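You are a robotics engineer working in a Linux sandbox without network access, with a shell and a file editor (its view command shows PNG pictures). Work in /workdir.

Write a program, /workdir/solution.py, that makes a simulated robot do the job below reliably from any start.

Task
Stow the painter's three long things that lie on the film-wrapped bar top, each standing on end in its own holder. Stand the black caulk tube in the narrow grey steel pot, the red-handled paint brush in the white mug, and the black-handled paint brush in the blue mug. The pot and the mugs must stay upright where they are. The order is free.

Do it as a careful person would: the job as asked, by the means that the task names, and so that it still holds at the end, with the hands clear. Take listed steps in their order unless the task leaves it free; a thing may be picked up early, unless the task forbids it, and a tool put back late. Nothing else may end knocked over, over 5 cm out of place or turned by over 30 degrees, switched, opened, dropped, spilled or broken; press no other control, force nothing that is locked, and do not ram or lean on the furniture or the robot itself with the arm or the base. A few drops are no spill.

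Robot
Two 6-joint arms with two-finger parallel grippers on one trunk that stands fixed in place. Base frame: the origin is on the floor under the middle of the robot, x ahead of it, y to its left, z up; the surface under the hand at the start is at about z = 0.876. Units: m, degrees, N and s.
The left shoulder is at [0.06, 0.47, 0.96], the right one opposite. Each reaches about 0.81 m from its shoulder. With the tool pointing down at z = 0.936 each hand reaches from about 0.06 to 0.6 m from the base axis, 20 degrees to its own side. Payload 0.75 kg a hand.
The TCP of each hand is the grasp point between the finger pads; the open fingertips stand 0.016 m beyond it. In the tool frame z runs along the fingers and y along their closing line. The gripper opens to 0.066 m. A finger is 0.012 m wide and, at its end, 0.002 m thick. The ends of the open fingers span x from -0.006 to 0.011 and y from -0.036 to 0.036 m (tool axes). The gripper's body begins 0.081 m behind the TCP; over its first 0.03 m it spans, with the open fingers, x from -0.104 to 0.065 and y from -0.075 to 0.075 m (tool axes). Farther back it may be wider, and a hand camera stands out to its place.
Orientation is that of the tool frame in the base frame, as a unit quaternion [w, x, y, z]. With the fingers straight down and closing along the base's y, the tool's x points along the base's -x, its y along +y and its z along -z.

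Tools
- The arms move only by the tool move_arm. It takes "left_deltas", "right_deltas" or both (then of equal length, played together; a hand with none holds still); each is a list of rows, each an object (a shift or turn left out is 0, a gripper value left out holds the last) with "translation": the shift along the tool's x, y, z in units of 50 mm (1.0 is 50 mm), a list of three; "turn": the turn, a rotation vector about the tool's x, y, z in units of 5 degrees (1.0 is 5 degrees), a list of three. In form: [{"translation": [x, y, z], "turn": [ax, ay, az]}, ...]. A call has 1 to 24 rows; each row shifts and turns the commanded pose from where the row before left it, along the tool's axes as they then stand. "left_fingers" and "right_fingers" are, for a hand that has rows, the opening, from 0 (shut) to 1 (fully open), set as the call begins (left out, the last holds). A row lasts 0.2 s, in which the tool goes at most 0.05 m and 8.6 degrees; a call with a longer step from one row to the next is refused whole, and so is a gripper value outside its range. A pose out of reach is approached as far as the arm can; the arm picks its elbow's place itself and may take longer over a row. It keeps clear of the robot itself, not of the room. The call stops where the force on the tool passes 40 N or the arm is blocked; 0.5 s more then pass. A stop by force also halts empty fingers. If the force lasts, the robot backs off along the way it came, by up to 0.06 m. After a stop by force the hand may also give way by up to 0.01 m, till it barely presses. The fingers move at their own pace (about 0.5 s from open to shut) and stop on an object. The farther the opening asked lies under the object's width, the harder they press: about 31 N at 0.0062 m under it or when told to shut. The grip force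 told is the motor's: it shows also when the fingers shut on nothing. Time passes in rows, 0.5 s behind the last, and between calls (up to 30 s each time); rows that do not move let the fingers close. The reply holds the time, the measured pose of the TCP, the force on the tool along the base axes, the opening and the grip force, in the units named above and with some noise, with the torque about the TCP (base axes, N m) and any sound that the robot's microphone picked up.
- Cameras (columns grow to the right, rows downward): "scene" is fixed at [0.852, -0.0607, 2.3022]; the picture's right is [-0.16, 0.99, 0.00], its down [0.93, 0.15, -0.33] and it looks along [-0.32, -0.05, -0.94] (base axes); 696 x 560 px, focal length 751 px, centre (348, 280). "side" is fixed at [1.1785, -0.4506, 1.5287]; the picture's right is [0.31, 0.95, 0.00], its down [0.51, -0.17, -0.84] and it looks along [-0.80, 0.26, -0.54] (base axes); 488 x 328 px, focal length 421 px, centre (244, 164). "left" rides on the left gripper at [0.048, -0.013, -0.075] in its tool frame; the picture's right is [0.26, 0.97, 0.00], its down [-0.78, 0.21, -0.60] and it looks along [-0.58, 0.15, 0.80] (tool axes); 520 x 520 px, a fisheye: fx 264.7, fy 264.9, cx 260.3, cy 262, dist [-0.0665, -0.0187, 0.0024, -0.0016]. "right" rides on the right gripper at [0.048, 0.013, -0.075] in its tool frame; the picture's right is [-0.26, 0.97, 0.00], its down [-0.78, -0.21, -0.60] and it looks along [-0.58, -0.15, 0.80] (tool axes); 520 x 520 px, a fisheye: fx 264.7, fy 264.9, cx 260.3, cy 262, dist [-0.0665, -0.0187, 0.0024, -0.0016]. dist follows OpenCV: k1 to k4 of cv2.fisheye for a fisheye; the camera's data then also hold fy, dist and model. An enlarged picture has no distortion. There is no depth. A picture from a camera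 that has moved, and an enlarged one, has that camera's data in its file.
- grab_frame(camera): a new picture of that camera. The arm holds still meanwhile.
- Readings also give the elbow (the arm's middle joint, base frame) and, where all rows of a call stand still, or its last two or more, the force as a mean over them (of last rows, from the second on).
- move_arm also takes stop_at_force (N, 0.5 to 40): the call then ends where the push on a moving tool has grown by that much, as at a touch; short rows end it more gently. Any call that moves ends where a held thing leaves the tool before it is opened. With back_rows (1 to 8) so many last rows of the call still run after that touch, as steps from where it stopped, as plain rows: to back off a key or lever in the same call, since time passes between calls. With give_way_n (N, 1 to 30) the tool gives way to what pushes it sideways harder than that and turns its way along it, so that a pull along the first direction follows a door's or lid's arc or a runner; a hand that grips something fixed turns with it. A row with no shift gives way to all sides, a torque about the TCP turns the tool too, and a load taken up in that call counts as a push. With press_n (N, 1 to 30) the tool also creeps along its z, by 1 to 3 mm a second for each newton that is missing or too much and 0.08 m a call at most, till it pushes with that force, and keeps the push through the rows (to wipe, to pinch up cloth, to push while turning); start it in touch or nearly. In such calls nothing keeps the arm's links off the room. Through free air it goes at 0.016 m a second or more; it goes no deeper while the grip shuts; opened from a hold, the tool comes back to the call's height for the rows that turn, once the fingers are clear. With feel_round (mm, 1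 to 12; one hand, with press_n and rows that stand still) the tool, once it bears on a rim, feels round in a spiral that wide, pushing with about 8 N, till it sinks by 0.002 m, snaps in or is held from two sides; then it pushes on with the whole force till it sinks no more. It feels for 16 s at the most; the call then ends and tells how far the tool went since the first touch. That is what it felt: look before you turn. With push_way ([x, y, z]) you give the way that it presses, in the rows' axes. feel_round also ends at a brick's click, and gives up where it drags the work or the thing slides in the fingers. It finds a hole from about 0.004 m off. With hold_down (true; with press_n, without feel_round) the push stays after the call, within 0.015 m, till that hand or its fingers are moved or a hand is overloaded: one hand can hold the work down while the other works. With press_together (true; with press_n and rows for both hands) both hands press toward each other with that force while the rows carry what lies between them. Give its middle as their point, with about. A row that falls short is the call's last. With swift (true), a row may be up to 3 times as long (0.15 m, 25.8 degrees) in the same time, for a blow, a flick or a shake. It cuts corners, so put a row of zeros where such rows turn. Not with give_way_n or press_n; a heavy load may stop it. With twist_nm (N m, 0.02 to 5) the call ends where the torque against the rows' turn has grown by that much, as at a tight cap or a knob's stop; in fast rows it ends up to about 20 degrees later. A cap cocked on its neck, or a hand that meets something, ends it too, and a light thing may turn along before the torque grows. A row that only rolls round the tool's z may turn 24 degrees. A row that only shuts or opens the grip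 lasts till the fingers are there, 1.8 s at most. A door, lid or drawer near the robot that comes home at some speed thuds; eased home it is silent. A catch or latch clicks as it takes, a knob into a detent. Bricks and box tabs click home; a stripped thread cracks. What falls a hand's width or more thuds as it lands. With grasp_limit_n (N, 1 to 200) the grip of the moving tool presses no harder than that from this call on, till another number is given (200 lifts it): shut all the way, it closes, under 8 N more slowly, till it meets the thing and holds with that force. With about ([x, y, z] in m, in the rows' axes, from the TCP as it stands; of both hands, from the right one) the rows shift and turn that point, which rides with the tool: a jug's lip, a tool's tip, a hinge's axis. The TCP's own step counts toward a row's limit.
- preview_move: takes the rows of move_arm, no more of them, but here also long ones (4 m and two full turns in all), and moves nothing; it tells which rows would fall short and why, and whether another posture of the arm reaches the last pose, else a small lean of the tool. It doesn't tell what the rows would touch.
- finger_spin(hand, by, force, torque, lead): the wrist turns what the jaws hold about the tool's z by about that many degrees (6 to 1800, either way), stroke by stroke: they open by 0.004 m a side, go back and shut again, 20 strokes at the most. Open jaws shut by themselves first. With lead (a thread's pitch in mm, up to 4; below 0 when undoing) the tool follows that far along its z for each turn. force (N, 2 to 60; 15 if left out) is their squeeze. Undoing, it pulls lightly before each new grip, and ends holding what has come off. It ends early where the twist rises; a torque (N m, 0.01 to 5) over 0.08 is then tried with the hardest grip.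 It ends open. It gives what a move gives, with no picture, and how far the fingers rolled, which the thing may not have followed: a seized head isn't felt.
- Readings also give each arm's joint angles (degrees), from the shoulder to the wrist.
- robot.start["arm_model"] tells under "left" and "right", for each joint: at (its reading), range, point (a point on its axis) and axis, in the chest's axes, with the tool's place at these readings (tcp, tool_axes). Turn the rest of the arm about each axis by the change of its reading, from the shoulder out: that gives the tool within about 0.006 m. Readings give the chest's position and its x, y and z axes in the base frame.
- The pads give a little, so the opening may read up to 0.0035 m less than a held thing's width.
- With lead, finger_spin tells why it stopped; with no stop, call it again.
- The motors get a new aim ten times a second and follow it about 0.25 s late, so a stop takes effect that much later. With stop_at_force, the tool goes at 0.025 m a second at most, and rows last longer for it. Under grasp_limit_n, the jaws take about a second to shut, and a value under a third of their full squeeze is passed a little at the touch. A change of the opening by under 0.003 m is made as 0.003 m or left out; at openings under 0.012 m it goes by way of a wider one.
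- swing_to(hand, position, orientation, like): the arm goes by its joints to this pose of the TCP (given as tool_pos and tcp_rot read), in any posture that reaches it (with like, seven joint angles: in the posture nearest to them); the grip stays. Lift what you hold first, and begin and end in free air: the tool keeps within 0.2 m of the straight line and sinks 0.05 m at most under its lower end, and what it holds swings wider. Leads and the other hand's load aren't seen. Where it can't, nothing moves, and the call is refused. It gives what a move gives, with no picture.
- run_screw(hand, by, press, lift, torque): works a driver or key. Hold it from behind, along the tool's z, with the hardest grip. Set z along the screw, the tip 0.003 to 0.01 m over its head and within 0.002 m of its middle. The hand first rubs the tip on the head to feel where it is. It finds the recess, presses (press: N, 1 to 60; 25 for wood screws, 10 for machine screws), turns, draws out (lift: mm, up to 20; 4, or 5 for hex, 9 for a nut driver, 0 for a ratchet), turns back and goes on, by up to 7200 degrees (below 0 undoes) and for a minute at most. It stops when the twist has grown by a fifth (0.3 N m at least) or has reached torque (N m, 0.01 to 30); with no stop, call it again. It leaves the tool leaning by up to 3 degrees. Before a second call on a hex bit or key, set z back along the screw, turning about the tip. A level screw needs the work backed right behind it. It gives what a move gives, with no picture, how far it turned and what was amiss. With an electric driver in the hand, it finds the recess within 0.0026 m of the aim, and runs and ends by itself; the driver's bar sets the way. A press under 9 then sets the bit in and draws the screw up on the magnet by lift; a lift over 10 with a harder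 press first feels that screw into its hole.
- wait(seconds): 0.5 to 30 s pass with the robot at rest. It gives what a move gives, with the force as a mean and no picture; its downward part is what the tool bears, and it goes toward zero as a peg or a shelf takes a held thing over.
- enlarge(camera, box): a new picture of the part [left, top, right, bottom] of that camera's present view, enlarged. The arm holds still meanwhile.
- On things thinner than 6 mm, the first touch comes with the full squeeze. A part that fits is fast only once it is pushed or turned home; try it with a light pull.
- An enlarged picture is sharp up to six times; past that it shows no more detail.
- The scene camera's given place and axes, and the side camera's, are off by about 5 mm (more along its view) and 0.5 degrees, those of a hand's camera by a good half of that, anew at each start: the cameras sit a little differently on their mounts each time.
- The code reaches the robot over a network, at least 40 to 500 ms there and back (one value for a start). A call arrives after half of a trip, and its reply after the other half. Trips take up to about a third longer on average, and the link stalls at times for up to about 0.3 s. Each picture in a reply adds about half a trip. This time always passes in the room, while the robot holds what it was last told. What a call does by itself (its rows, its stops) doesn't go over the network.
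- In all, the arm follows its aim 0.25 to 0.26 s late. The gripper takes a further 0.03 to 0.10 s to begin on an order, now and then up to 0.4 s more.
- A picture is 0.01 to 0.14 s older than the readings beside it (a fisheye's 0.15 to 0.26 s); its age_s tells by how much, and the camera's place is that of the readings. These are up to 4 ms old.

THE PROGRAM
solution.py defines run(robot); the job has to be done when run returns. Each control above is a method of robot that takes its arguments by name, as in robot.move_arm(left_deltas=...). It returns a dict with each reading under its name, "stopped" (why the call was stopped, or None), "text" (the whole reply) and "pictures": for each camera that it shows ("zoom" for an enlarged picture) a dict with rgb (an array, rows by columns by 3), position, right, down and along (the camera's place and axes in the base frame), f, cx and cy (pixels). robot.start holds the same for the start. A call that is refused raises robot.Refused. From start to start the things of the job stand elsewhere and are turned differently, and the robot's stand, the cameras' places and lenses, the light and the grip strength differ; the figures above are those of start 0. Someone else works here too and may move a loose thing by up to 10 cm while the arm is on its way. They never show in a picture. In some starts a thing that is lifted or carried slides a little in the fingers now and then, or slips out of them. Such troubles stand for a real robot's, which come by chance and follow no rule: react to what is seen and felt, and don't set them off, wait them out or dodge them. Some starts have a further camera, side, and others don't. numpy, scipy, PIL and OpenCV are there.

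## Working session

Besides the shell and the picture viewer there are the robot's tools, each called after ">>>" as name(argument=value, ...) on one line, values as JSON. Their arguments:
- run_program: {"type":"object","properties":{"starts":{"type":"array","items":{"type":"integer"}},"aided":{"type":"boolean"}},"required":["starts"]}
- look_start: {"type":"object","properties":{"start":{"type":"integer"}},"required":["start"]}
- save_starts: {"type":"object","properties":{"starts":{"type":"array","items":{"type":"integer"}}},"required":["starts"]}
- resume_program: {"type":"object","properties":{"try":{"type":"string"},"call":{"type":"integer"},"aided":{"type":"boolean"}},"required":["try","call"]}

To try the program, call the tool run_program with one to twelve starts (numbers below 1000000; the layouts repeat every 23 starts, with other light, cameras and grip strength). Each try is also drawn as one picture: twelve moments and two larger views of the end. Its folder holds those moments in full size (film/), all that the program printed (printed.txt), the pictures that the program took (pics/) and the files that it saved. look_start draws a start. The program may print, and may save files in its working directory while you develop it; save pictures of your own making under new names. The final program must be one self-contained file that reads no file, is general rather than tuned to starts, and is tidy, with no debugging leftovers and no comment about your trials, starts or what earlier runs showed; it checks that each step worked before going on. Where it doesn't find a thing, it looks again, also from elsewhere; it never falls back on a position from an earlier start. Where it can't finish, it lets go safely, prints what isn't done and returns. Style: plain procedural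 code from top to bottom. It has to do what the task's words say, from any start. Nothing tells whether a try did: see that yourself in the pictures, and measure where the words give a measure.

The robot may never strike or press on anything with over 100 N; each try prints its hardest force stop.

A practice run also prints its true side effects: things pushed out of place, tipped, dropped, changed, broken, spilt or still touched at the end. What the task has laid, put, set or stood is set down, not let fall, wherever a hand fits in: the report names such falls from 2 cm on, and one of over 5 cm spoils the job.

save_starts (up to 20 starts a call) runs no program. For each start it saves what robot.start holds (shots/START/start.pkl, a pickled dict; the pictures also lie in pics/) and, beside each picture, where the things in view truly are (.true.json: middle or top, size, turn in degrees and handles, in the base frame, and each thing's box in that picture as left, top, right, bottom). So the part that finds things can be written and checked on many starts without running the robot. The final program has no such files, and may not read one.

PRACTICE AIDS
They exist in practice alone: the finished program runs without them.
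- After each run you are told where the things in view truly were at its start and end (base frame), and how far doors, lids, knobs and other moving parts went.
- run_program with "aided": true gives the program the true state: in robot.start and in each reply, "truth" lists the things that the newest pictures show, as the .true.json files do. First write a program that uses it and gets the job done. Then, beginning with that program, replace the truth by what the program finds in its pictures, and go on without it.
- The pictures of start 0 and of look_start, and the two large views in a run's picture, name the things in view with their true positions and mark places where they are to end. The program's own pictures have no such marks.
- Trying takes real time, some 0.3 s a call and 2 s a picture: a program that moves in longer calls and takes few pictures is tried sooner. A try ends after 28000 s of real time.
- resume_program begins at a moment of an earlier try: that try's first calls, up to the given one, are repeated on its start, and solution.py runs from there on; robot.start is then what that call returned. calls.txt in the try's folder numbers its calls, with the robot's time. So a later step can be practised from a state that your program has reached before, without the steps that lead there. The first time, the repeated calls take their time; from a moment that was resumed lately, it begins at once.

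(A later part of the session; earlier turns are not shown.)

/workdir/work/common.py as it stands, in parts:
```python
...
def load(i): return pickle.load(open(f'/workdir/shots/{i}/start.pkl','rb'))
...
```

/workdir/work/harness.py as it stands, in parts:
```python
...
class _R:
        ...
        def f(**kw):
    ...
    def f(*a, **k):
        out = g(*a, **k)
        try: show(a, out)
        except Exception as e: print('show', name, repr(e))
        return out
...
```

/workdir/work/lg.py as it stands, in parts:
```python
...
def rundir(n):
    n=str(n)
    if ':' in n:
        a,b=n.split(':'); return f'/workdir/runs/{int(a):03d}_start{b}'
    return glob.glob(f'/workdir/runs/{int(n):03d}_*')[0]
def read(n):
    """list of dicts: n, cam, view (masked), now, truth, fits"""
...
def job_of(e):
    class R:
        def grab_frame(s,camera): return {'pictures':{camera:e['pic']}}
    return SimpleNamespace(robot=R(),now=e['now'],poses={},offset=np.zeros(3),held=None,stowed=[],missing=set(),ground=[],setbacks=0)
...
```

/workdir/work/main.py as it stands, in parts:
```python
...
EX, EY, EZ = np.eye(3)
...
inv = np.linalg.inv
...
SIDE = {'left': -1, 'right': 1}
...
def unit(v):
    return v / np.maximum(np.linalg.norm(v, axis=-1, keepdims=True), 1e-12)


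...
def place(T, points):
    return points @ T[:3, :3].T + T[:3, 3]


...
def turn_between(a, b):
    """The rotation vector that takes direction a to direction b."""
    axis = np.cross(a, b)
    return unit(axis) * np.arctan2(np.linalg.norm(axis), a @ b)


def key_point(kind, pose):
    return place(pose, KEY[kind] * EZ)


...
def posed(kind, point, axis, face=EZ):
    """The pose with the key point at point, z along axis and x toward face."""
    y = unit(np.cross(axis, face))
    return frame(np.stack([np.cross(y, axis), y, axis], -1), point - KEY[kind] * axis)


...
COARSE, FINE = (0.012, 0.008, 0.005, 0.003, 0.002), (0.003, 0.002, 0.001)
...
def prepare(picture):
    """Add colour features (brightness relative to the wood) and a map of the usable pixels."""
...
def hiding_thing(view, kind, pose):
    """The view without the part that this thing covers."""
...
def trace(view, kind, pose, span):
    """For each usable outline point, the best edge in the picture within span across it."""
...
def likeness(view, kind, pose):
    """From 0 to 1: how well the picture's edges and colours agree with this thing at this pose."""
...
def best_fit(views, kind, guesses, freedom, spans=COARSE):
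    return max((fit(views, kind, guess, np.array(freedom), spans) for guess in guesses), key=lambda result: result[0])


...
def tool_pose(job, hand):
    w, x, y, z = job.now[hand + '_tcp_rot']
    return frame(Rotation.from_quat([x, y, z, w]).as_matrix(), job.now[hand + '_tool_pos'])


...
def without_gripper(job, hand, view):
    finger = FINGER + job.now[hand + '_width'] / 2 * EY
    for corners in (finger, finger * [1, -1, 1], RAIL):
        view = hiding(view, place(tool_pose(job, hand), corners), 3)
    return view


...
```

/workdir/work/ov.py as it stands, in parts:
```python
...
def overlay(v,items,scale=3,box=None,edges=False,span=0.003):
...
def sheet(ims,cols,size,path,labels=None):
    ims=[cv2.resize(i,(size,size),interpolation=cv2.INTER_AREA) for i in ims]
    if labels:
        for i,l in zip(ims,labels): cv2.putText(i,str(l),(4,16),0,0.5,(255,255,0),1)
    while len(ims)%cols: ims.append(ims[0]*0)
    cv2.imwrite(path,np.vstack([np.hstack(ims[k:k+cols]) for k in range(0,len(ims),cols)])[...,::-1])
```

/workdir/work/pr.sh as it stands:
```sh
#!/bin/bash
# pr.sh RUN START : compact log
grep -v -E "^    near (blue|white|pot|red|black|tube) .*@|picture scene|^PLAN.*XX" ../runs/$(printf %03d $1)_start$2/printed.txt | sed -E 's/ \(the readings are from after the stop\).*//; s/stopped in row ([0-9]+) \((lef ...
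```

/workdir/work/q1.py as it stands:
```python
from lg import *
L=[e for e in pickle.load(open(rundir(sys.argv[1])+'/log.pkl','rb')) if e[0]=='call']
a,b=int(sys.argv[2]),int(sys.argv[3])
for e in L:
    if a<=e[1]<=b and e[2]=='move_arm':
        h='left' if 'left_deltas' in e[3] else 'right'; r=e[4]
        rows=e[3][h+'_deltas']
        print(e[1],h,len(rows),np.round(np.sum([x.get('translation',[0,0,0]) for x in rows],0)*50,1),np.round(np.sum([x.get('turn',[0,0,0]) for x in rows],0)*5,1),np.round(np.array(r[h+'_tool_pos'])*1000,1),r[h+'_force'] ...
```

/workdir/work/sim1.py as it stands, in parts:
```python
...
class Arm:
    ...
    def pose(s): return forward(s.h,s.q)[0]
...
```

```bash
cd /workdir/work; python3 q1.py 19:101 35 84 | cut -c1-175; python3 - <<'E'
from lg import *
L=pickle.load(open(rundir('19:101')+'/log.pkl','rb'))
for e in L:
    if e[0]=='call' and 34<=e[1]<=87 and e[4].get('truth') and e[5]:
        print(e[1],[(t['name'][:9],t.get('centre',t.get('top')),t.get('tilt'),t.get('yaw')) for t in e[4]['truth'] if 'pot' in t['name'] or 'tube' in t['name']])
E
python3 lg.py 19:101 5 390 39 40 44 45 47 48 57 58 68 69
```

```text
38 right 3 [ -1.3 -12.5   5.9] [ 0.  -0.1 -0.4] [ 548.2 -420.3 1139.2] [-16.1, -7.4, -8.5] [0.06, 0.15, -0.43] [28.7, 18.0, 0.0, 77.9, -73.5, 87.1, -85.1] 
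41 right 13 [  8.8 -69.6  20.8] [-1.2 -1.5 -3.8] [ 623.8 -403.4 1139.5] [-24.9, -11.5, -12.6] [-0.13, -0.29, 0.36] [26.3, 36.8, 0.0, 46.3, -71.9, 89.3, -102.2] 
42 right 2 [-0.6  4.3 -0.6] [-0.5 -0.3  0.3] [ 621.6 -404.1 1136.3] [-5.9, -3.2, -4.9] [-0.19, -0.21, 0.37] [26.3, 36.8, 0.0, 46.6, -71.6, 89.9, -102.0] 
43 right 3 [-6.7  1.5  2. ] [0.1 0.2 0.4] [ 621.4 -404.5 1120.2] [18.7, 10.1, 1.5] [-0.16, 0.06, -0.41] [26.3, 36.8, 0.0, 49.7, -71.6, 89.5, -99.6] 
46 right 2 [ 0.3 -1.2 -0.2] [0.6 0.3 1. ] [ 621.9 -404.1 1118.3] [18.9, 10.5, 0.9] [0.11, 0.23, -0.37] [26.3, 36.8, 0.0, 50.1, -71.6, 89.1, -98.3] 
49 right 2 [-4.6 -0.3  1.1] [0.5 0.4 0.2] [ 624.2 -403.5 1108. ] [25.2, 13.3, 0.1] [0.09, 0.27, -0.36] [26.2, 36.7, 0.0, 52.4, -72.1, 87.8, -96.4] 
50 right 2 [-0.5  2.3 -0.9] [-0.  -0.2  0.5] [ 623.  -404.  1105.4] [26.2, 12.2, -3.3] [-0.12, -0.08, -0.05] [26.3, 36.4, 0.0, 53.5, -72.2, 87.7, -95.5] 
51 right 2 [-4.9  0.7  0.7] [ 0.1 -0.2  0.3] [ 621.7 -404.2 1101.8] [29.4, 13.3, -1.2] [-0.12, 0.06, -0.26] [26.3, 36.3, 0.0, 54.4, -72.2, 87.7, -94.7] 
52 right 2 [-4.6 -0.5  1.1] [ 0.2 -0.1  0.3] [ 621.2 -404.3 1096.3] [13.8, 5.3, -5.3] [-0.12, -0.08, 0.11] [26.3, 36.0, 0.0, 55.9, -72.2, 87.1, -93.2] 
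53 right 2 [-4.6 -1.   1.3] [-0.1 -0.1 -0.1] [ 620.8 -403.7 1095.4] [16.0, 7.6, -5.2] [-0.12, 0.01, -0.11] [26.4, 35.9, 0.0, 56.1, -72.2, 87.1, -92.5] 
54 right 2 [-4.4 -1.   2. ] [-0.2 -0.  -0.6] [ 621.  -403.5 1092.9] [10.5, 4.7, -4.8] [-0.19, -0.14, 0.0] [26.4, 35.9, 0.0, 56.7, -72.1, 86.9, -92.3] 
55 right 2 [-4.4 -0.8  2. ] [-0.2 -0.1 -0.3] [ 620.9 -403.5 1092.9] [7.4, 5.3, -2.3] [-0.23, 0.0, -0.28] [26.4, 35.9, 0.0, 56.7, -72.1, 86.9, -92.1] 
56 right 2 [-4.4 -0.8  2.1] [-0.3  0.  -0.4] [ 620.9 -403.6 1092.7] [6.3, 3.4, -1.6] [0.06, -0.07, -0.02] [26.4, 35.9, 0.0, 56.8, -72.1, 86.9, -92.0] 
59 right 3 [-7.8  0.6  2.2] [-0.2  0.1 -0.4] [ 620.6 -405.4 1092.3] [19.8, 11.2, 6.2] [0.18, 0.08, -0.43] [26.4, 35.7, 0.0, 57.8, -73.4, 86.7, -90.5] 
60 right 3 [-0.7 -0.1 -1.6] [ 0.1 -1.1 -0.9] [ 620.1 -405.5 1092.2] [4.7, 1.1, 0.0] [0.02, -0.5, -0.25] [26.3, 35.5, 0.0, 57.8, -72.8, 86.6, -90.7] 
61 right 2 [-0.6 -0.6 -1.4] [-0.1 -0.7 -1. ] [ 618.  -404.1 1088.5] [-17.6, -9.9, -8.5] [-0.15, -0.26, 0.36] [26.3, 35.5, 0.0, 57.3, -70.8, 87.1, -94.1] 
62 right 3 [ 0.9 -1.6  0.4] [0.1 1.4 1.8] [ 618.6 -404.8 1090.4] [-19.1, -11.1, -7.5] [0.11, 0.07, 0.14] [26.3, 35.6, 0.0, 57.3, -71.4, 87.0, -92.3] 
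63 right 3 [-7.4 -2.1  2.3] [0.1 0.8 0.1] [ 619.6 -403.8 1091. ] [3.7, 2.3, 5.4] [0.18, 0.3, -0.35] [26.5, 35.6, 0.0, 57.9, -72.7, 86.7, -90.4] 
64 right 3 [-7.7 -0.6  2.6] [-0.1 -0.5 -1.1] [ 618.8 -403.7 1079. ] [1.3, 1.7, 1.6] [-0.28, 0.04, -0.35] [26.5, 35.9, 0.0, 59.5, -72.5, 86.3, -90.0] 
65 right 3 [-7.3 -1.4  3. ] [ 0.1 -0.2  0.3] [ 620.6 -402.5 1071.6] [-8.8, -4.5, -3.4] [-0.24, -0.13, 0.11] [26.5, 36.2, 0.0, 60.2, -72.3, 85.6, -88.9] 
66 right 3 [-7.4  0.8  3.2] [-0.5  0.1  0.2] [ 620.3 -402.8 1063.5] [-0.2, 0.4, 1.3] [-0.15, 0.0, 0.05] [26.5, 36.6, 0.0, 60.9, -72.2, 85.6, -87.7] 
67 right 3 [-7.4  0.4  3.1] [-0.1  0.3  0.1] [ 619.  -403.7 1054.5] [1.1, 1.5, 1.0] [0.02, 0.21, -0.41] [26.5, 36.9, 0.0, 62.3, -72.3, 85.4, -86.0] 
70 right 3 [-2.1  2.  -6.2] [ 0.4  0.3 -0.2] [ 616.2 -401.8 1047.1] [9.0, 4.3, -0.6] [0.03, 0.08, -0.21] [26.8, 36.9, 0.0, 63.9, -72.8, 85.4, -84.7] 
71 right 4 [-12.5  -0.4   0.3] [ 0.4 -0.1  0.2] [ 613.  -399.7 1034.6] [6.2, 3.5, -1.8] [-0.02, 0.08, -0.4] [27.2, 36.9, 0.0, 66.4, -73.0, 84.7, -82.5] 
72 right 3 [-11.3  -2.2   3.5] [ 0.1 -0.1  0.6] [ 613.6 -399.  1030.7] [3.0, 2.3, 0.8] [-0.28, 0.05, -0.32] [27.2, 36.9, 0.0, 67.1, -73.0, 84.1, -80.9] 
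73 right 3 [-11.4  -1.1   3.8] [-0.3 -0.1 -0.5] [ 613.2 -398.9 1019.5] [-0.1, -0.2, 1.2] [-0.05, 0.07, -0.3] [27.2, 37.5, 0.0, 68.0, -73.0, 83.7, -79.2] 
74 right 3 [-11.2  -1.4   4.1] [-0.2  0.2 -0.6] [ 614.3 -398.  1007.5] [0.9, 1.8, 1.5] [-0.02, 0.11, -0.41] [27.3, 38.6, 0.0, 68.5, -73.1, 83.4, -78.1] 
75 right 3 [-11.2  -0.    4.4] [-0.2  0.3 -0.3] [ 614.7 -398.   997.2] [3.1, 1.7, 3.3] [0.3, 0.13, 0.04] [27.3, 39.7, 0.0, 68.8, -73.7, 83.4, -77.1] 
76 right 3 [-10.4   0.3   3.8] [ 0.3 -0.2  0.2] [ 615.  -398.5  997. ] [8.6, 6.6, 10.3] [-0.04, 0.32, -0.43] [27.4, 39.7, 0.0, 70.0, -75.5, 83.2, -75.6] 
77 right 3 [-10.4   0.3   3. ] [-0.2 -1.9  0.1] [ 615.4 -398.8  996.6] [-8.3, -1.1, 14.1] [-0.44, 0.08, -0.26] [27.3, 39.6, 0.0, 70.0, -75.2, 82.9, -75.6] 
78 right 2 [ 4.2  0.3 -1.3] [ 0.  0. -0.] [ 615.2 -399.   996.6] [-7.4, -0.4, 10.9] [-0.32, -0.03, -0.29] [27.3, 39.5, 0.0, 69.9, -74.9, 82.9, -75.5] 
79 right 2 [ 3.   0.2 -0.9] [-0. -0.  0.] [ 615.2 -398.9  996.6] [-6.0, -1.0, 9.1] [-0.28, -0.06, -0.24] [27.3, 39.5, 0.0, 69.8, -74.7, 82.9, -75.7] 
80 right 2 [ 2.9  0.2 -0.9] [ 0. -0. -0.] [ 615.2 -398.7  996.6] [-6.9, -0.4, 7.8] [-0.21, -0.16, -0.15] [27.2, 39.5, 0.0, 69.7, -74.4, 82.9, -75.9] 
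81 right 2 [ 2.9  0.2 -0.9] [ 0. -0.  0.] [ 615.4 -398.6  996.6] [-1.8, 2.2, 6.6] [-0.29, -0.12, -0.31] [27.2, 39.5, 0.0, 69.6, -74.3, 82.8, -76.1] 
82 right 2 [ 2.9  0.2 -0.9] [ 0. -0. -0.] [ 615.1 -398.5  996.5] [3.4, 3.9, 5.8] [-0.21, -0.21, -0.26] [27.2, 39.4, 0.0, 69.6, -74.0, 82.8, -76.1] 
83 right 2 [ 2.9  0.2 -0.9] [ 0. -0.  0.] [ 615.  -398.4  996.5] [-1.1, 0.7, 2.2] [-0.17, -0.25, -0.32] [27.2, 39.4, 0.0, 69.6, -73.9, 82.8, -76.2] 
84 right 4 [0 0 0] [0 0 0] [ 615.  -398.4  997. ] [0.7, -1.3, 0.2] [0.06, -0.05, 0.2] [27.3, 39.3, 0.0, 69.6, -73.9, 82.8, -76.3] 
35 [('latex cau', [0.531, -0.419, 1.17], 1, -62.0), ('stick pot', [0.606, -0.4, 0.88], None, 100.0), ('stirrer p', [0.606, -0.4, 0.926], 0, 100.0)]
36 [('latex cau', [0.531, -0.419, 1.17], 1, -62.0), ('stick pot', [0.606, -0.4, 0.88], None, 100.0), ('stirrer p', [0.606, -0.4, 0.926], 0, 100.0)]
37 [('latex cau', [0.531, -0.419, 1.17], 1, -62.0), ('stick pot', [0.606, -0.4, 0.88], None, 100.0), ('stirrer p', [0.606, -0.4, 0.926], 0, 100.0)]
39 [('latex cau', [0.543, -0.415, 1.163], 1, -62.0), ('stick pot', [0.606, -0.4, 0.88], None, 100.0), ('stirrer p', [0.606, -0.4, 0.926], 0, 100.0)]
40 [('latex cau', [0.543, -0.415, 1.163], 1, -62.0), ('stick pot', [0.606, -0.4, 0.88], None, 100.0), ('stirrer p', [0.606, -0.4, 0.926], 0, 100.0)]
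44 [('latex cau', [0.619, -0.398, 1.144], 6, -62.0), ('stick pot', [0.606, -0.4, 0.88], None, 100.0), ('stirrer p', [0.606, -0.4, 0.926], 0, 100.0)]
45 [('latex cau', [0.619, -0.398, 1.144], 6, -62.0), ('stick pot', [0.606, -0.4, 0.88], None, 100.0), ('stirrer p', [0.606, -0.4, 0.926], 0, 100.0)]
47 [('latex cau', [0.619, -0.398, 1.142], 5, -62.0), ('stick pot', [0.606, -0.4, 0.88], None, 100.0), ('stirrer p', [0.606, -0.4, 0.926], 0, 100.0)]
48 [('latex cau', [0.619, -0.398, 1.142], 5, -62.0), ('stick pot', [0.606, -0.4, 0.88], None, 100.0), ('stirrer p', [0.606, -0.4, 0.926], 0, 100.0)]
57 [('latex cau', [0.618, -0.398, 1.117], 4, -62.0), ('stick pot', [0.606, -0.4, 0.88], None, 100.0), ('stirrer p', [0.606, -0.4, 0.926], 0, 100.0)]
58 [('latex cau', [0.618, -0.398, 1.117], 4, -62.0), ('stick pot', [0.606, -0.4, 0.88], None, 100.0), ('stirrer p', [0.606, -0.4, 0.926], 0, 100.0)]
68 [('latex cau', [0.616, -0.399, 1.079], 6, -63.0), ('stick pot', [0.604, -0.395, 0.88], None, 98.0), ('stirrer p', [0.604, -0.395, 0.926], 0, 98.0)]
69 [('latex cau', [0.616, -0.399, 1.079], 6, -63.0), ('stick pot', [0.604, -0.395, 0.88], None, 98.0), ('stirrer p', [0.604, -0.395, 0.926], 0, 98.0)]
86 [('latex cau', [0.601, -0.391, 1.02], 0, -62.0), ('stick pot', [0.603, -0.391, 0.88], None, 92.0), ('stirrer p', [0.603, -0.391, 0.926], 0, 92.0)]
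```

View /workdir/work/a.png

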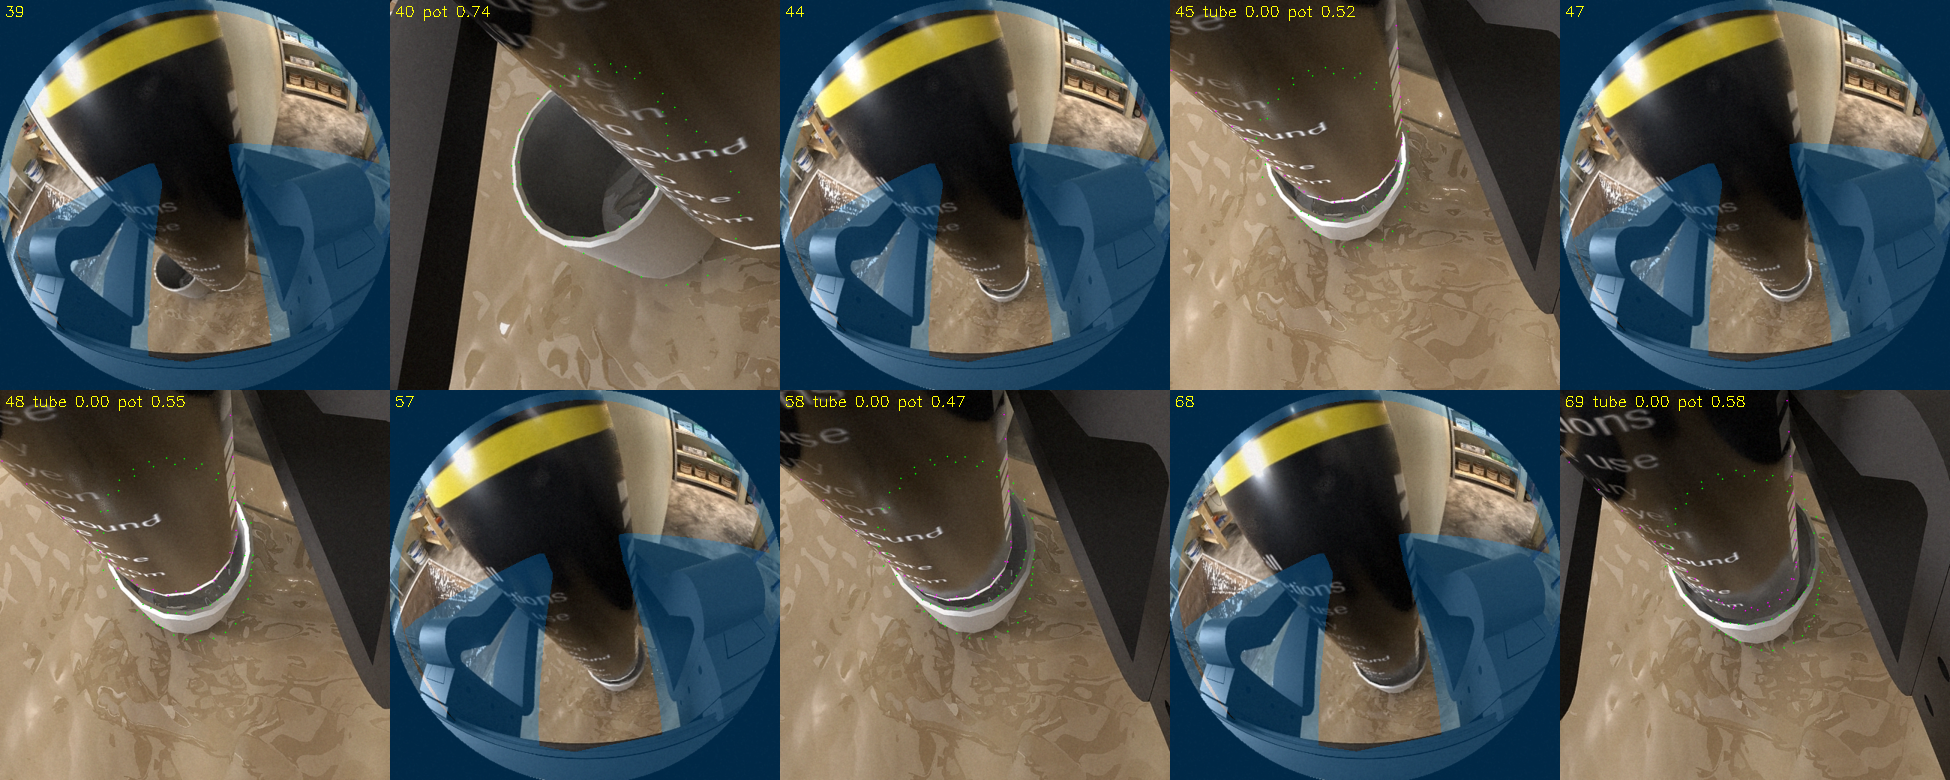

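```bash
cd /workdir/work; cat > z1.py <<'E'
from lg import *
E={e['n']:e for e in read('19:101')}
held=[f for f in E[36]['fits'] if f[0]=='held'][0][3]
j=job_of(E[35]); grip=inv(held)@tool_pose(j,'right')
p0=[f for n in (35,36,37) for f in E[n]['fits'] if f[0]=='fit' and f[1]=='pot'][-1][3]
p1=E[40]['fits'][0][3]
j=job_of(E[40]); v=hiding_thing(without_gripper(j,'right',prepare(E[40]['pic'])),'tube',tool_pose(j,'right')@inv(grip))
q=posed('pot',key_point('pot',p1),p0[:3,2],EX)
s,q=best_fit([v],'pot',[q],(0.004,0.004,0.004,0.002,0.002,0),FINE)
print(s,likeness(v,'pot',p1),q[:3,2],p1[:3,2],key_point('pot',q),key_point('pot',p1))
s,q2=best_fit([v],'pot',[q],(0.02,0.02,0.012,0.06,0.06,0),COARSE[1:]); print(s,q2[:3,2])
for p in (q,p1):
    e=trace(v,'pot',p,0.002); print(np.round(e['strength'],1)); print(np.round(e['offset']/e['scale']*1000,1))
cv2.imwrite('a.png',np.hstack([overlay(v,[('pot',p)],2)[:700,100:1000] for p in (q,p1)])[...,::-1])
E
python3 z1.py
```

```text
0.6963440867574273 0.7433401805034836 [0.01703411 0.01170863 0.99978635] [0.07462322 0.02099337 0.9969908 ] [ 0.60788109 -0.40088023  0.98301326] [ 0.60653884 -0.40080241  0.98583203]
0.7063616874007687 [3.43788679e-04 1.16175019e-02 9.99932455e-01]
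[0.  0.  0.  0.  0.  0.  0.  0.9 0.7 0.9 0.9 0.9 0.9 0.9 1.  1.  1.  1.
 1.  1.  1.  1.  1.  1.  1.  0.  0.  0.  0.  0.  0.  0.  0.5 0.4 0.3 0.1
 0.  0.  0.  0.  0.7 0.6 0.6 0.7 0.6 0.9 0.  0.  0.  0.  0.  0.  0.  0.
 0.  0.  0.  1.  1.  1.  1.  1.  1.  1. ]
[-0.  -0.  -0.  -0.  -0.  -0.  -0.  -1.5 -1.1 -1.1 -0.9 -0.5 -0.6 -0.5
 -0.1 -0.1  0.   0.1 -0.1 -0.  -0.2  0.  -0.1  0.2  0.2 -0.  -0.  -0.
 -0.  -0.  -0.  -0.  -1.1 -1.7 -1.7 -0.8 -0.  -0.  -0.  -0.  -0.2 -0.1
  0.   0.2  0.2  0.4 -0.  -0.  -0.  -0.  -0.  -0.  -0.  -0.  -0.  -0.
 -0.   0.  -0.3 -0.6 -0.7 -0.8 -1.   0.6]
[0.  0.  0.  0.  0.  0.  0.  0.8 0.8 0.9 0.8 0.9 0.9 1.  1.  1.  1.  1.
 1.  1.  1.  1.  1.  1.  1.  0.  0.  0.  0.  0.  0.  0.  0.1 0.1 0.1 0.
 0.  0.  0.  0.  0.6 0.7 0.7 0.6 0.7 0.9 0.  0.  0.  0.  0.  0.  0.  0.
 0.  0.  0.  1.  1.  1.  1.  1.  1.  1. ]
[-0.  -0.  -0.  -0.  -0.  -0.  -0.  -0.9 -0.4 -0.2 -0.2  0.  -0.  -0.3
 -0.  -0.1  0.3  0.2  0.  -0.  -0.2 -0.2 -0.1 -0.   0.2 -0.  -0.  -0.
 -0.  -0.  -0.  -0.   1.5 -0.8 -1.   0.1 -0.  -0.  -0.  -0.   0.  -0.
 -0.  -0.   0.1  0.1 -0.  -0.  -0.  -0.  -0.  -0.  -0.  -0.  -0.  -0.
 -0.  -0.5 -0.9 -1.2  0.3  0.4  0.5  0.6]
```

View /workdir/work/a.png

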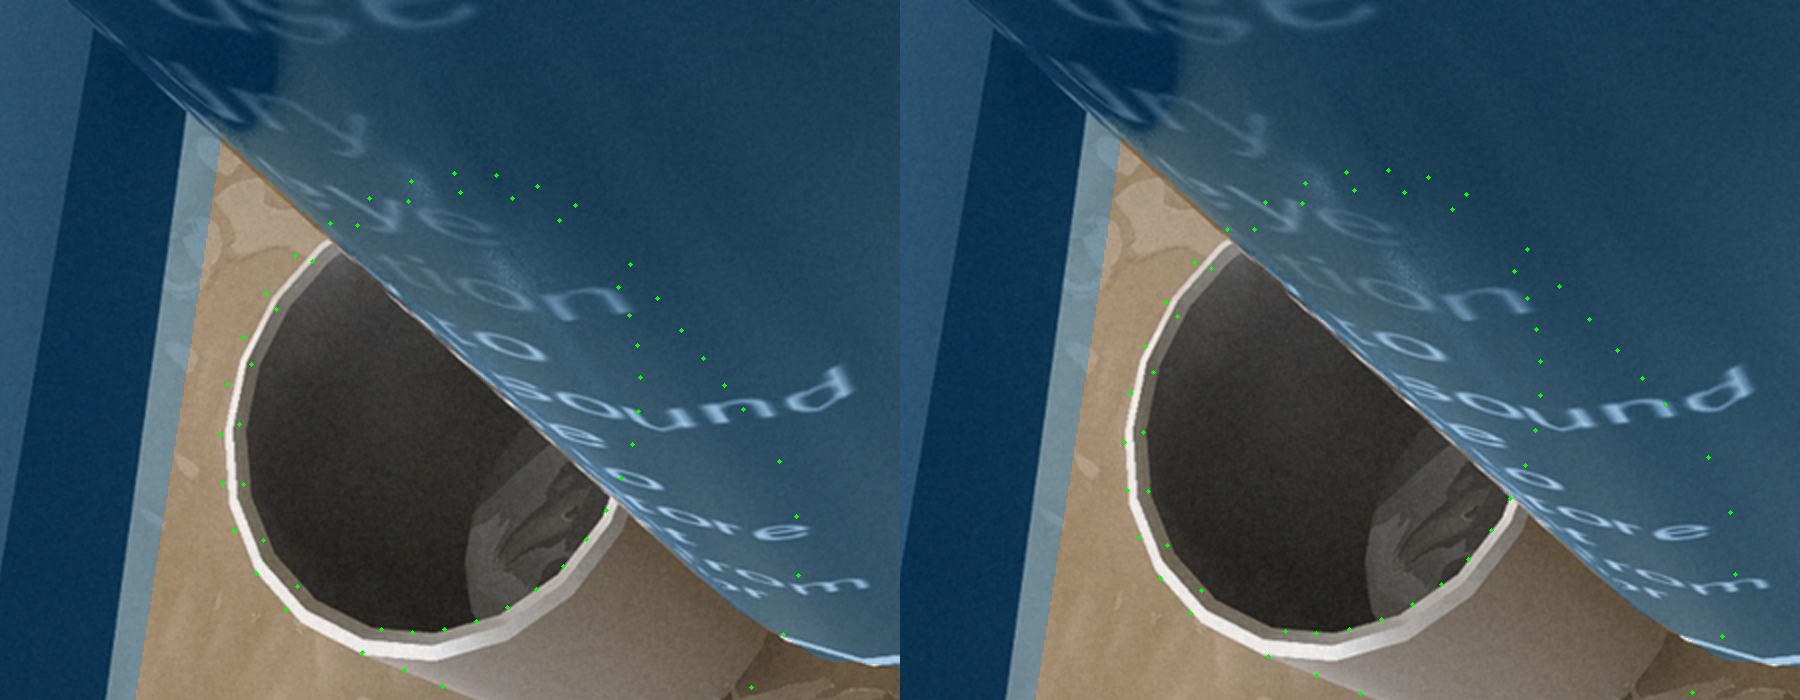

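```bash
cd /workdir/work; cat mugset.py; echo ---; cat mv.py; echo ---; cat mv6.py
```

```text
from lg import *
D=[]
for r in ['14:1','14:4','14:10','18:101','18:102','18:103','18:104']:
    E=read(r); seq=-1
    for i,e in enumerate(E):
        if e['cam']!='zoom': continue
        h=[f for f in e['fits'] if f[0]=='held']; m=[f for f in e['fits'] if f[0]=='fit' and f[1] in BORE]
        if not h or not m: continue
        hv=[x for x in E[:i] if x['cam'] in SIDE][-1]; hand=hv['cam']
        first=E[i-1]['cam']!=hand
        D.append(dict(r=r,n=e['n'],hand=hand,kind=h[-1][1],held=h[-1][3],holder=m[-1][1],score=m[-1][2],pose=m[-1][3],zoom=e['pic'],wide=hv['pic'],now=e['now'],first=first))
pickle.dump(D,open('mugs.pkl','wb'))
for d in D: print(d['r'],d['n'],d['holder'],d['first'],'%.2f'%d['score'],np.round(key_point(d['holder'],d['pose'])*1000),np.round(d['pose'][:3,2],2),np.round(place(inv(d['pose']),d['zoom']['position'])*1000))
---
from lg import *
import main
D={(d['r'],d['n']):d for d in pickle.load(open('mugs.pkl','rb'))}
def zview(d,key='zoom'):
    job=SimpleNamespace(now=d['now'])
    return hiding_thing(without_gripper(job,d['hand'],prepare(d[key])),d['kind'],d['held'])
def circ(im,v,pose,r,z,c,s):
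    p=project(v,place(pose,np.array([r*heading(a)+z*EZ for a in np.radians(np.arange(0,360,3))])))
    for a in p: cv2.circle(im,tuple(np.rint((a+0.5)*s-0.5).astype(int).tolist()),1,c,-1)
def show(v,H,pose,s=1.5):
    im=cv2.resize(v['rgb'],None,fx=s,fy=s,interpolation=cv2.INTER_CUBIC)
    circ(im,v,pose,RADIUS[H],LENGTH[H],(0,255,0),s); circ(im,v,pose,BORE[H],LENGTH[H],(255,0,255),s); circ(im,v,pose,BORE[H]-0.003,FLOOR[H],(255,255,0),s)
    return im
if __name__=='__main__':
    ims=[];lab=[]
    for k in [('18:103',257),('18:103',262),('18:103',170),('18:104',161),('18:102',173),('18:102',121)]:
        d=D[k]; v=zview(d); print(v['rgb'].shape)
        ims.append(show(v,d['holder'],d['pose'])); lab.append(str(k))
    sheet(ims,3,640,'a.png',lab)
---
from mv import *
REF=pickle.load(open('mugref.pkl','rb'))
def wrist(d): return place(tool_pose(SimpleNamespace(now=d['now']),d['hand']),-WRIST*EZ)
prev=None; A=[];B=[]
for k,d in D.items():
    if k not in REF: prev=None; continue
    H=d['holder']; p=REF[k]
    if prev and not d['first']:
        q,w=prev; dw=wrist(d)-w
        pred=np.cross(dw,np.cross(EZ,q[:3,2])); obs=key_point(H,p)-key_point(H,q)
        print(k,H,np.round(dw*1000),'pred',np.round(pred*1000,1),'obs',np.round(obs*1000,1)); A.append(pred);B.append(obs)
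    prev=(p,wrist(d))
A,B=np.array(A),np.array(B); print('rms obs',np.sqrt((B**2).mean(0))*1000,'rms rest',np.sqrt(((B-A)**2).mean(0))*1000)
```

```bash
cd /workdir/work; cat > potset.py <<'E'
from lg import *
import os
D=[]
for dd in sorted(glob.glob('/workdir/runs/0[1-9]*_start*')):
    if not os.path.exists(dd+'/log.pkl'): continue
    r=os.path.basename(dd).replace('_start',':')
    try: E=read(r)
    except Exception: continue
    grip=None; rows=[]
    for i,e in enumerate(E):
        hand=[x['cam'] for x in E[:i+1] if x['cam'] in SIDE][-1:] 
        if not hand or hand[0]+'_tcp_rot' not in e['now']: continue
        hand=hand[0]; T=tool_pose(job_of(e),hand)
        for f in e['fits']:
            if f[0]=='held' and f[1]=='tube' and f[2]>0 and e['now'][hand+'_width']<0.05: grip=inv(f[3])@T
        m=[f for f in e['fits'] if f[0]=='fit' and f[1]=='pot']
        if e['cam']=='zoom' and m and grip is not None and e['truth']:
            tt=[t for t in e['truth'] if 'tube' in t['name']]; tp=[t for t in e['truth'] if t['name']=='stick pot']
            if not tt or not tp: continue
            held=T@inv(grip); pose=m[-1][3]; rel=inv(pose)@held
            a=place(held,0.14*EZ)-key_point('pot',pose); b=np.array(tt[0]['centre'])-np.array(tp[0]['top'])-0.096*EZ
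            up=Rotation.from_rotvec(turn_between(unit(b),unit(a))).apply(EZ)
            wide=[x for x in E[:i] if x['cam'] in SIDE][-1]['pic']
            D.append(dict(r=r,n=e['n'],hand=hand,kind='tube',holder='pot',held=held,pose=pose,zoom=e['pic'],wide=wide,now=e['now'],up=up,peek=np.hypot(*rel[:2,3])>0.03,gap=rel[2,3]-0.1))
            print(r,e['n'],'peek' if D[-1]['peek'] else '    ','gap %.0f'%(1000*D[-1]['gap']),'fit',np.round(pose[:2,2],3),'ref',np.round(up[:2],3),'len diff %.1f'%(1000*(np.linalg.norm(a)-np.linalg.norm(b))),'true tube tilt',tt[0]['tilt'])
pickle.dump(D,open('pots.pkl','wb'))
E
python3 potset.py
```

```text
010:1 27 peek gap 44 fit [-0.003  0.005] ref [-0.016  0.017] len diff 2.7 true tube tilt 1
010:1 32      gap 25 fit [-0.003  0.005] ref [-0.013  0.021] len diff 1.1 true tube tilt 1
010:1 38      gap 2 fit [-0.003  0.005] ref [-0.014  0.024] len diff 1.3 true tube tilt 1
011:1 29 peek gap 43 fit [-0.     0.006] ref [-0.014  0.019] len diff 2.9 true tube tilt 10
011:1 34      gap 18 fit [-0.     0.006] ref [-0.015  0.011] len diff 2.8 true tube tilt 2
011:1 42      gap -9 fit [-0.     0.006] ref [-0.005  0.018] len diff 1.8 true tube tilt 1
011:1 50      gap -17 fit [-0.     0.006] ref [-0.005  0.016] len diff 1.8 true tube tilt 1
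011:1 58      gap -52 fit [-0.     0.006] ref [-0.022  0.015] len diff 2.1 true tube tilt 1
012:10 49 peek gap 39 fit [0.002 0.04 ] ref [-0.009  0.052] len diff 3.8 true tube tilt 3
012:10 60 peek gap 41 fit [0.012 0.046] ref [-0.01   0.055] len diff 2.6 true tube tilt 3
012:10 68      gap 18 fit [0.012 0.046] ref [-0.011  0.042] len diff 2.5 true tube tilt 1
012:10 71      gap 5 fit [0.012 0.046] ref [0.004 0.043] len diff 2.7 true tube tilt 2
012:10 74      gap -14 fit [0.012 0.046] ref [-0.007  0.048] len diff 3.2 true tube tilt 2
012:10 83      gap -45 fit [0.011 0.047] ref [-0.026  0.052] len diff 4.1 true tube tilt 1
012:4 56 peek gap 42 fit [-0.012  0.015] ref [-0.036  0.033] len diff 3.5 true tube tilt 1
012:4 61      gap 32 fit [-0.012  0.015] ref [-0.034  0.02 ] len diff 1.3 true tube tilt 1
012:4 69      gap 9 fit [-0.012  0.015] ref [-0.038  0.02 ] len diff 2.4 true tube tilt 1
012:4 83 peek gap 43 fit [-0.017  0.009] ref [-0.03   0.035] len diff 2.3 true tube tilt 2
012:4 88      gap 26 fit [-0.017  0.009] ref [-0.028  0.015] len diff 0.1 true tube tilt 0
012:4 96      gap 12 fit [-0.017  0.009] ref [-0.03   0.021] len diff 1.4 true tube tilt 1
012:4 105      gap -18 fit [-0.017  0.009] ref [-0.031  0.02 ] len diff 2.2 true tube tilt 1
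012:4 111      gap -48 fit [-0.017  0.009] ref [-0.03   0.028] len diff 2.2 true tube tilt 1
014:10 55 peek gap 40 fit [0.007 0.05 ] ref [-0.015  0.051] len diff 0.6 true tube tilt 3
014:10 62      gap 30 fit [0.007 0.05 ] ref [-0.01   0.046] len diff 0.1 true tube tilt 1
014:10 66      gap 12 fit [0.007 0.05 ] ref [-0.008  0.048] len diff 0.2 true tube tilt 2
014:10 78      gap -9 fit [0.007 0.05 ] ref [-0.003  0.047] len diff 1.1 true tube tilt 1
014:10 85      gap -48 fit [0.007 0.05 ] ref [-0.018  0.05 ] len diff 2.0 true tube tilt 1
014:4 279 peek gap 53 fit [-0.008  0.016] ref [-0.023  0.037] len diff 3.8 true tube tilt 1
014:4 284      gap 27 fit [-0.008  0.016] ref [-0.014  0.015] len diff 2.9 true tube tilt 1
014:4 294 peek gap 48 fit [-0.002  0.014] ref [-0.022  0.036] len diff 1.4 true tube tilt 1
014:4 302      gap 23 fit [-0.002  0.014] ref [-0.007  0.005] len diff 4.0 true tube tilt 3
014:4 309      gap 11 fit [-0.002  0.014] ref [-0.009  0.01 ] len diff 4.9 true tube tilt 3
014:4 335 peek gap 53 fit [-0.004  0.015] ref [-0.021  0.035] len diff 2.5 true tube tilt 4
014:4 341      gap 16 fit [-0.004  0.015] ref [-0.011  0.019] len diff 1.0 true tube tilt 1
014:4 347      gap 14 fit [-0.004  0.015] ref [-0.01   0.026] len diff 0.8 true tube tilt 1
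014:4 357      gap -13 fit [-0.004  0.015] ref [-0.01   0.025] len diff 1.6 true tube tilt 1
014:4 364      gap -48 fit [-0.004  0.015] ref [-0.01   0.024] len diff 2.5 true tube tilt 1
018:101 35 peek gap 55 fit [0.007 0.013] ref [-0.005 -0.004] len diff -0.1 true tube tilt 0
018:101 43      gap 27 fit [0.007 0.013] ref [-0.008 -0.001] len diff -0.6 true tube tilt 1
018:101 49      gap 14 fit [0.007 0.014] ref [-0.008 -0.005] len diff -0.4 true tube tilt 1
018:101 57      gap -13 fit [0.007 0.014] ref [ 0.009 -0.013] len diff -0.8 true tube tilt 2
018:101 64      gap -54 fit [0.007 0.014] ref [-0.009 -0.021] len diff -0.8 true tube tilt 1
018:102 30 peek gap 41 fit [-0.005  0.04 ] ref [-0.013  0.05 ] len diff -1.1 true tube tilt 3
018:102 34      gap 32 fit [-0.005  0.04 ] ref [-0.001  0.051] len diff -3.4 true tube tilt 1
018:102 38      gap 11 fit [-0.005  0.04 ] ref [-0.007  0.048] len diff -2.7 true tube tilt 1
018:102 43      gap -14 fit [-0.005  0.04 ] ref [0.003 0.052] len diff -3.0 true tube tilt 1
018:102 53      gap -47 fit [-0.005  0.04 ] ref [-0.015  0.057] len diff -1.8 true tube tilt 1
018:103 26 peek gap 61 fit [-0.026 -0.019] ref [-0.026 -0.015] len diff 3.3 true tube tilt 4
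018:103 35      gap 28 fit [-0.026 -0.019] ref [-0.025 -0.003] len diff 1.9 true tube tilt 1
018:103 41      gap 14 fit [-0.026 -0.019] ref [-0.021 -0.008] len diff 1.3 true tube tilt 1
018:103 50      gap -14 fit [-0.026 -0.019] ref [-0.014 -0.015] len diff 0.4 true tube tilt 1
018:103 57      gap -52 fit [-0.026 -0.019] ref [ 0.005 -0.024] len diff -0.2 true tube tilt 1
018:104 29 peek gap 62 fit [-0.016 -0.019] ref [0.018 0.008] len diff 1.2 true tube tilt 4
018:104 39      gap 33 fit [-0.016 -0.019] ref [ 0.011 -0.004] len diff 2.4 true tube tilt 3
018:104 47      gap 14 fit [-0.016 -0.019] ref [ 0.017 -0.005] len diff 3.1 true tube tilt 2
018:104 57      gap -20 fit [-0.016 -0.018] ref [ 0.014 -0.014] len diff 3.1 true tube tilt 3
018:104 63      gap -48 fit [-0.016 -0.018] ref [ 0.029 -0.014] len diff 3.7 true tube tilt 2
019:1 38 peek gap 47 fit [0.005 0.008] ref [-0.004  0.   ] len diff 1.0 true tube tilt 1
019:1 46      gap 31 fit [0.002 0.005] ref [-0.008 -0.002] len diff 1.0 true tube tilt 1
019:1 54      gap 11 fit [0.    0.004] ref [-0.009 -0.009] len diff 1.2 true tube tilt 1
019:1 61      gap -15 fit [0.001 0.008] ref [ 0.003 -0.013] len diff 1.5 true tube tilt 1
019:1 68      gap -55 fit [0.    0.006] ref [-0.002 -0.026] len diff 0.3 true tube tilt 2
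019:10 26 peek gap 41 fit [0.01  0.045] ref [-0.008  0.05 ] len diff -0.4 true tube tilt 5
019:10 32      gap 33 fit [0.009 0.04 ] ref [-0.004  0.046] len diff -0.3 true tube tilt 1
019:10 36      gap 4 fit [0.008 0.046] ref [-0.008  0.043] len diff -0.9 true tube tilt 2
019:10 47      gap -7 fit [0.007 0.05 ] ref [0.005 0.042] len diff -0.4 true tube tilt 1
019:10 55      gap -52 fit [0.006 0.053] ref [-0.001  0.052] len diff 0.9 true tube tilt 1
019:101 40 peek gap 32 fit [0.075 0.021] ref [-0.004  0.011] len diff -10.3 true tube tilt 1
019:101 45      gap 15 fit [0.072 0.022] ref [-0.008  0.006] len diff -13.8 true tube tilt 6
019:101 48      gap 16 fit [0.069 0.022] ref [-0.005  0.008] len diff -10.7 true tube tilt 5
019:101 58      gap -9 fit [0.067 0.021] ref [-0.01   0.008] len diff -10.3 true tube tilt 4
019:101 69      gap -44 fit [0.067 0.023] ref [0.004 0.011] len diff -7.9 true tube tilt 6
019:7 28 peek gap 73 fit [0.026 0.029] ref [-0.084 -0.238] len diff 25.5 true tube tilt 2
019:7 37 peek gap 56 fit [ 0.06  -0.018] ref [0.038 0.02 ] len diff 1.9 true tube tilt 3
019:7 45      gap 32 fit [ 0.062 -0.022] ref [ 0.068 -0.022] len diff 0.7 true tube tilt 1
019:7 56      gap 10 fit [ 0.062 -0.021] ref [ 0.074 -0.017] len diff 1.4 true tube tilt 1
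019:7 66      gap -15 fit [ 0.063 -0.017] ref [ 0.077 -0.013] len diff 0.2 true tube tilt 1
019:7 73      gap -53 fit [ 0.064 -0.014] ref [ 0.095 -0.011] len diff 2.4 true tube tilt 1
```

```bash
cd /workdir/work; ./pr.sh 19 7 | head -50; cat > pv.py <<'E'
from lg import *
D=[d for d in pickle.load(open('pots.pkl','rb')) if d['peek']]
def zview(d,key='zoom'):
    job=SimpleNamespace(now=d['now'])
    return hiding_thing(without_gripper(job,d['hand'],prepare(d[key])),d['kind'],d['held'])
if __name__=='__main__':
    ims=[];lab=[]
    for d in D:
        if d['r'][:3] in('010',): continue
        v=zview(d); v.pop('clear'); ims.append(overlay(v,[('pot',d['pose'])],2)); lab.append('%s %d'%(d['r'],d['n']))
    sheet(ims,6,330,'a.png',lab)
E
python3 pv.py
```

```text
    bar blue 0.80 [607.,166.,976.] ax[-0.029,-0.001,1.]
    bar white 0.80 [501.,409.,976.] ax[-0.007,-0.011,1.]
    bar pot 0.77 [663.,-304.,977.] ax[0.01,-0.005,1.]
    bar tube 0.72 [498.,-115.,903.] ax[-0.007,-1.,-0.029]
    bar red 0.91 [481.,160.,892.] ax[-0.019,-1.,0.021]
    bar black 0.73 [421.,44.,892.] ax[0.062,-0.998,0.025]
    broom 0.75 [646.,338.,971.] ax[0.651,-0.148,-0.744]
PLAN tube cost 1.64 right tilt 15
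  #6 picture right
    near tube 0.52 [484.,-130.,903.] ax[0.055,-0.993,-0.1]
  #9 picture right
    near tube 0.50 [488.,-128.,900.] ax[0.053,-0.992,-0.115]
  #12 picture right
    near tube 0.47 [490.,-130.,902.] ax[0.017,-1.,-0.003]
    offset [-4.4,-7.6,0.]
    CREEP short 1.4 Fz 6 z 904.5
    EASE z 904.5 Fz 6
  #17 t33 right rows 4 {'right_fingers': 0} pos [490.4,-130.7,904.1] F [2.,2.,9.] w 0.0435  
  #22 picture right
    ring 0.81    foot 0.61    held tube True 0.50/0.42 tcp in thing [-3.4,-1.5,119.7] tilt 10.3 side -0.1 foot [587.9,-336.9,1027.5] ax [0.056,-0.09,0.994]
    near pot 0.35 [688.,-285.,944.] ax[0.108,0.062,0.992]
  #27 picture right
    near pot 0.31 [690.,-278.,951.] ax[0.026,0.029,0.999]
Setback: the steel pot is not seen clearly.
  #32 picture right
    ring 0.73    foot 0.59    held tube True 0.47/0.39 tcp in thing [-1.1,-0.5,120.1] tilt 9.3 side -0.9 foot [600.8,-348.8,1023.] ax [0.023,-0.004,1.]
    near pot 0.78 [654.,-338.,972.] ax[0.027,-0.042,0.999]
  #36 picture right
    near pot 0.78 [660.,-339.,965.] ax[0.06,-0.018,0.998]
    CREEP short 4.0 Fz 1 z 1119.0
  #44 picture right
    in_place (0.09799999999999999, 0.2) True n 20 median 0.32 mm
    SIGHT 0.65 holder [656.,-329.,968.] ax[0.062,-0.022,0.998] moved [-5.,9.5,-1.1] foot in holder [5.1,-10.5,131.6] ax [0.007,0.011,1.]
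    in_place (-0.001, 0.011) True n 13 median 1.03 mm
    CREEP short -0.9 Fz -6 z 1099.1
  #55 picture right
    in_place (0.09799999999999999, 0.2) True n 19 median 0.39 mm
    SIGHT 0.57 holder [657.,-331.,969.] ax[0.062,-0.021,0.998] moved [-0.2,-1.5,1.3] foot in holder [0.,0.9,110.4] ax [-0.002,-0.003,1.]
    in_place (-0.001, 0.011) True n 13 median 0.58 mm
    CREEP short 2.2 Fz 2 z 1075.9
  #65 picture right
    in_place (0.09799999999999999, 0.2) True n 20 median 0.32 mm
    SIGHT 0.54 holder [658.,-332.,971.] ax[0.063,-0.017,0.998] moved [-1.,-0.4,2.] foot in holder [1.3,-0.6,85.2] ax [-0.003,0.002,1.]
    CREEP short -2.1 Fz 2 z 1038.7
  #72 picture right
    in_place (0.09799999999999999, 0.2) True n 19 median 0.31 mm
    SIGHT 0.45 holder [660.,-333.,971.] ax[0.064,-0.014,0.998] moved [-0.4,-0.6,0.5] foot in holder [1.1,0.4,47.4] ax [-0.003,-0.001,1.]
    CREEP short 19.2 Fz 12 z 999.7
    EASE z 999.3 Fz 2
  #84 t107 right rows 4 {'right_fingers': 1} pos [665.9,-334.7,997.1] F [5.,5.,3.] w 0.0656  
```

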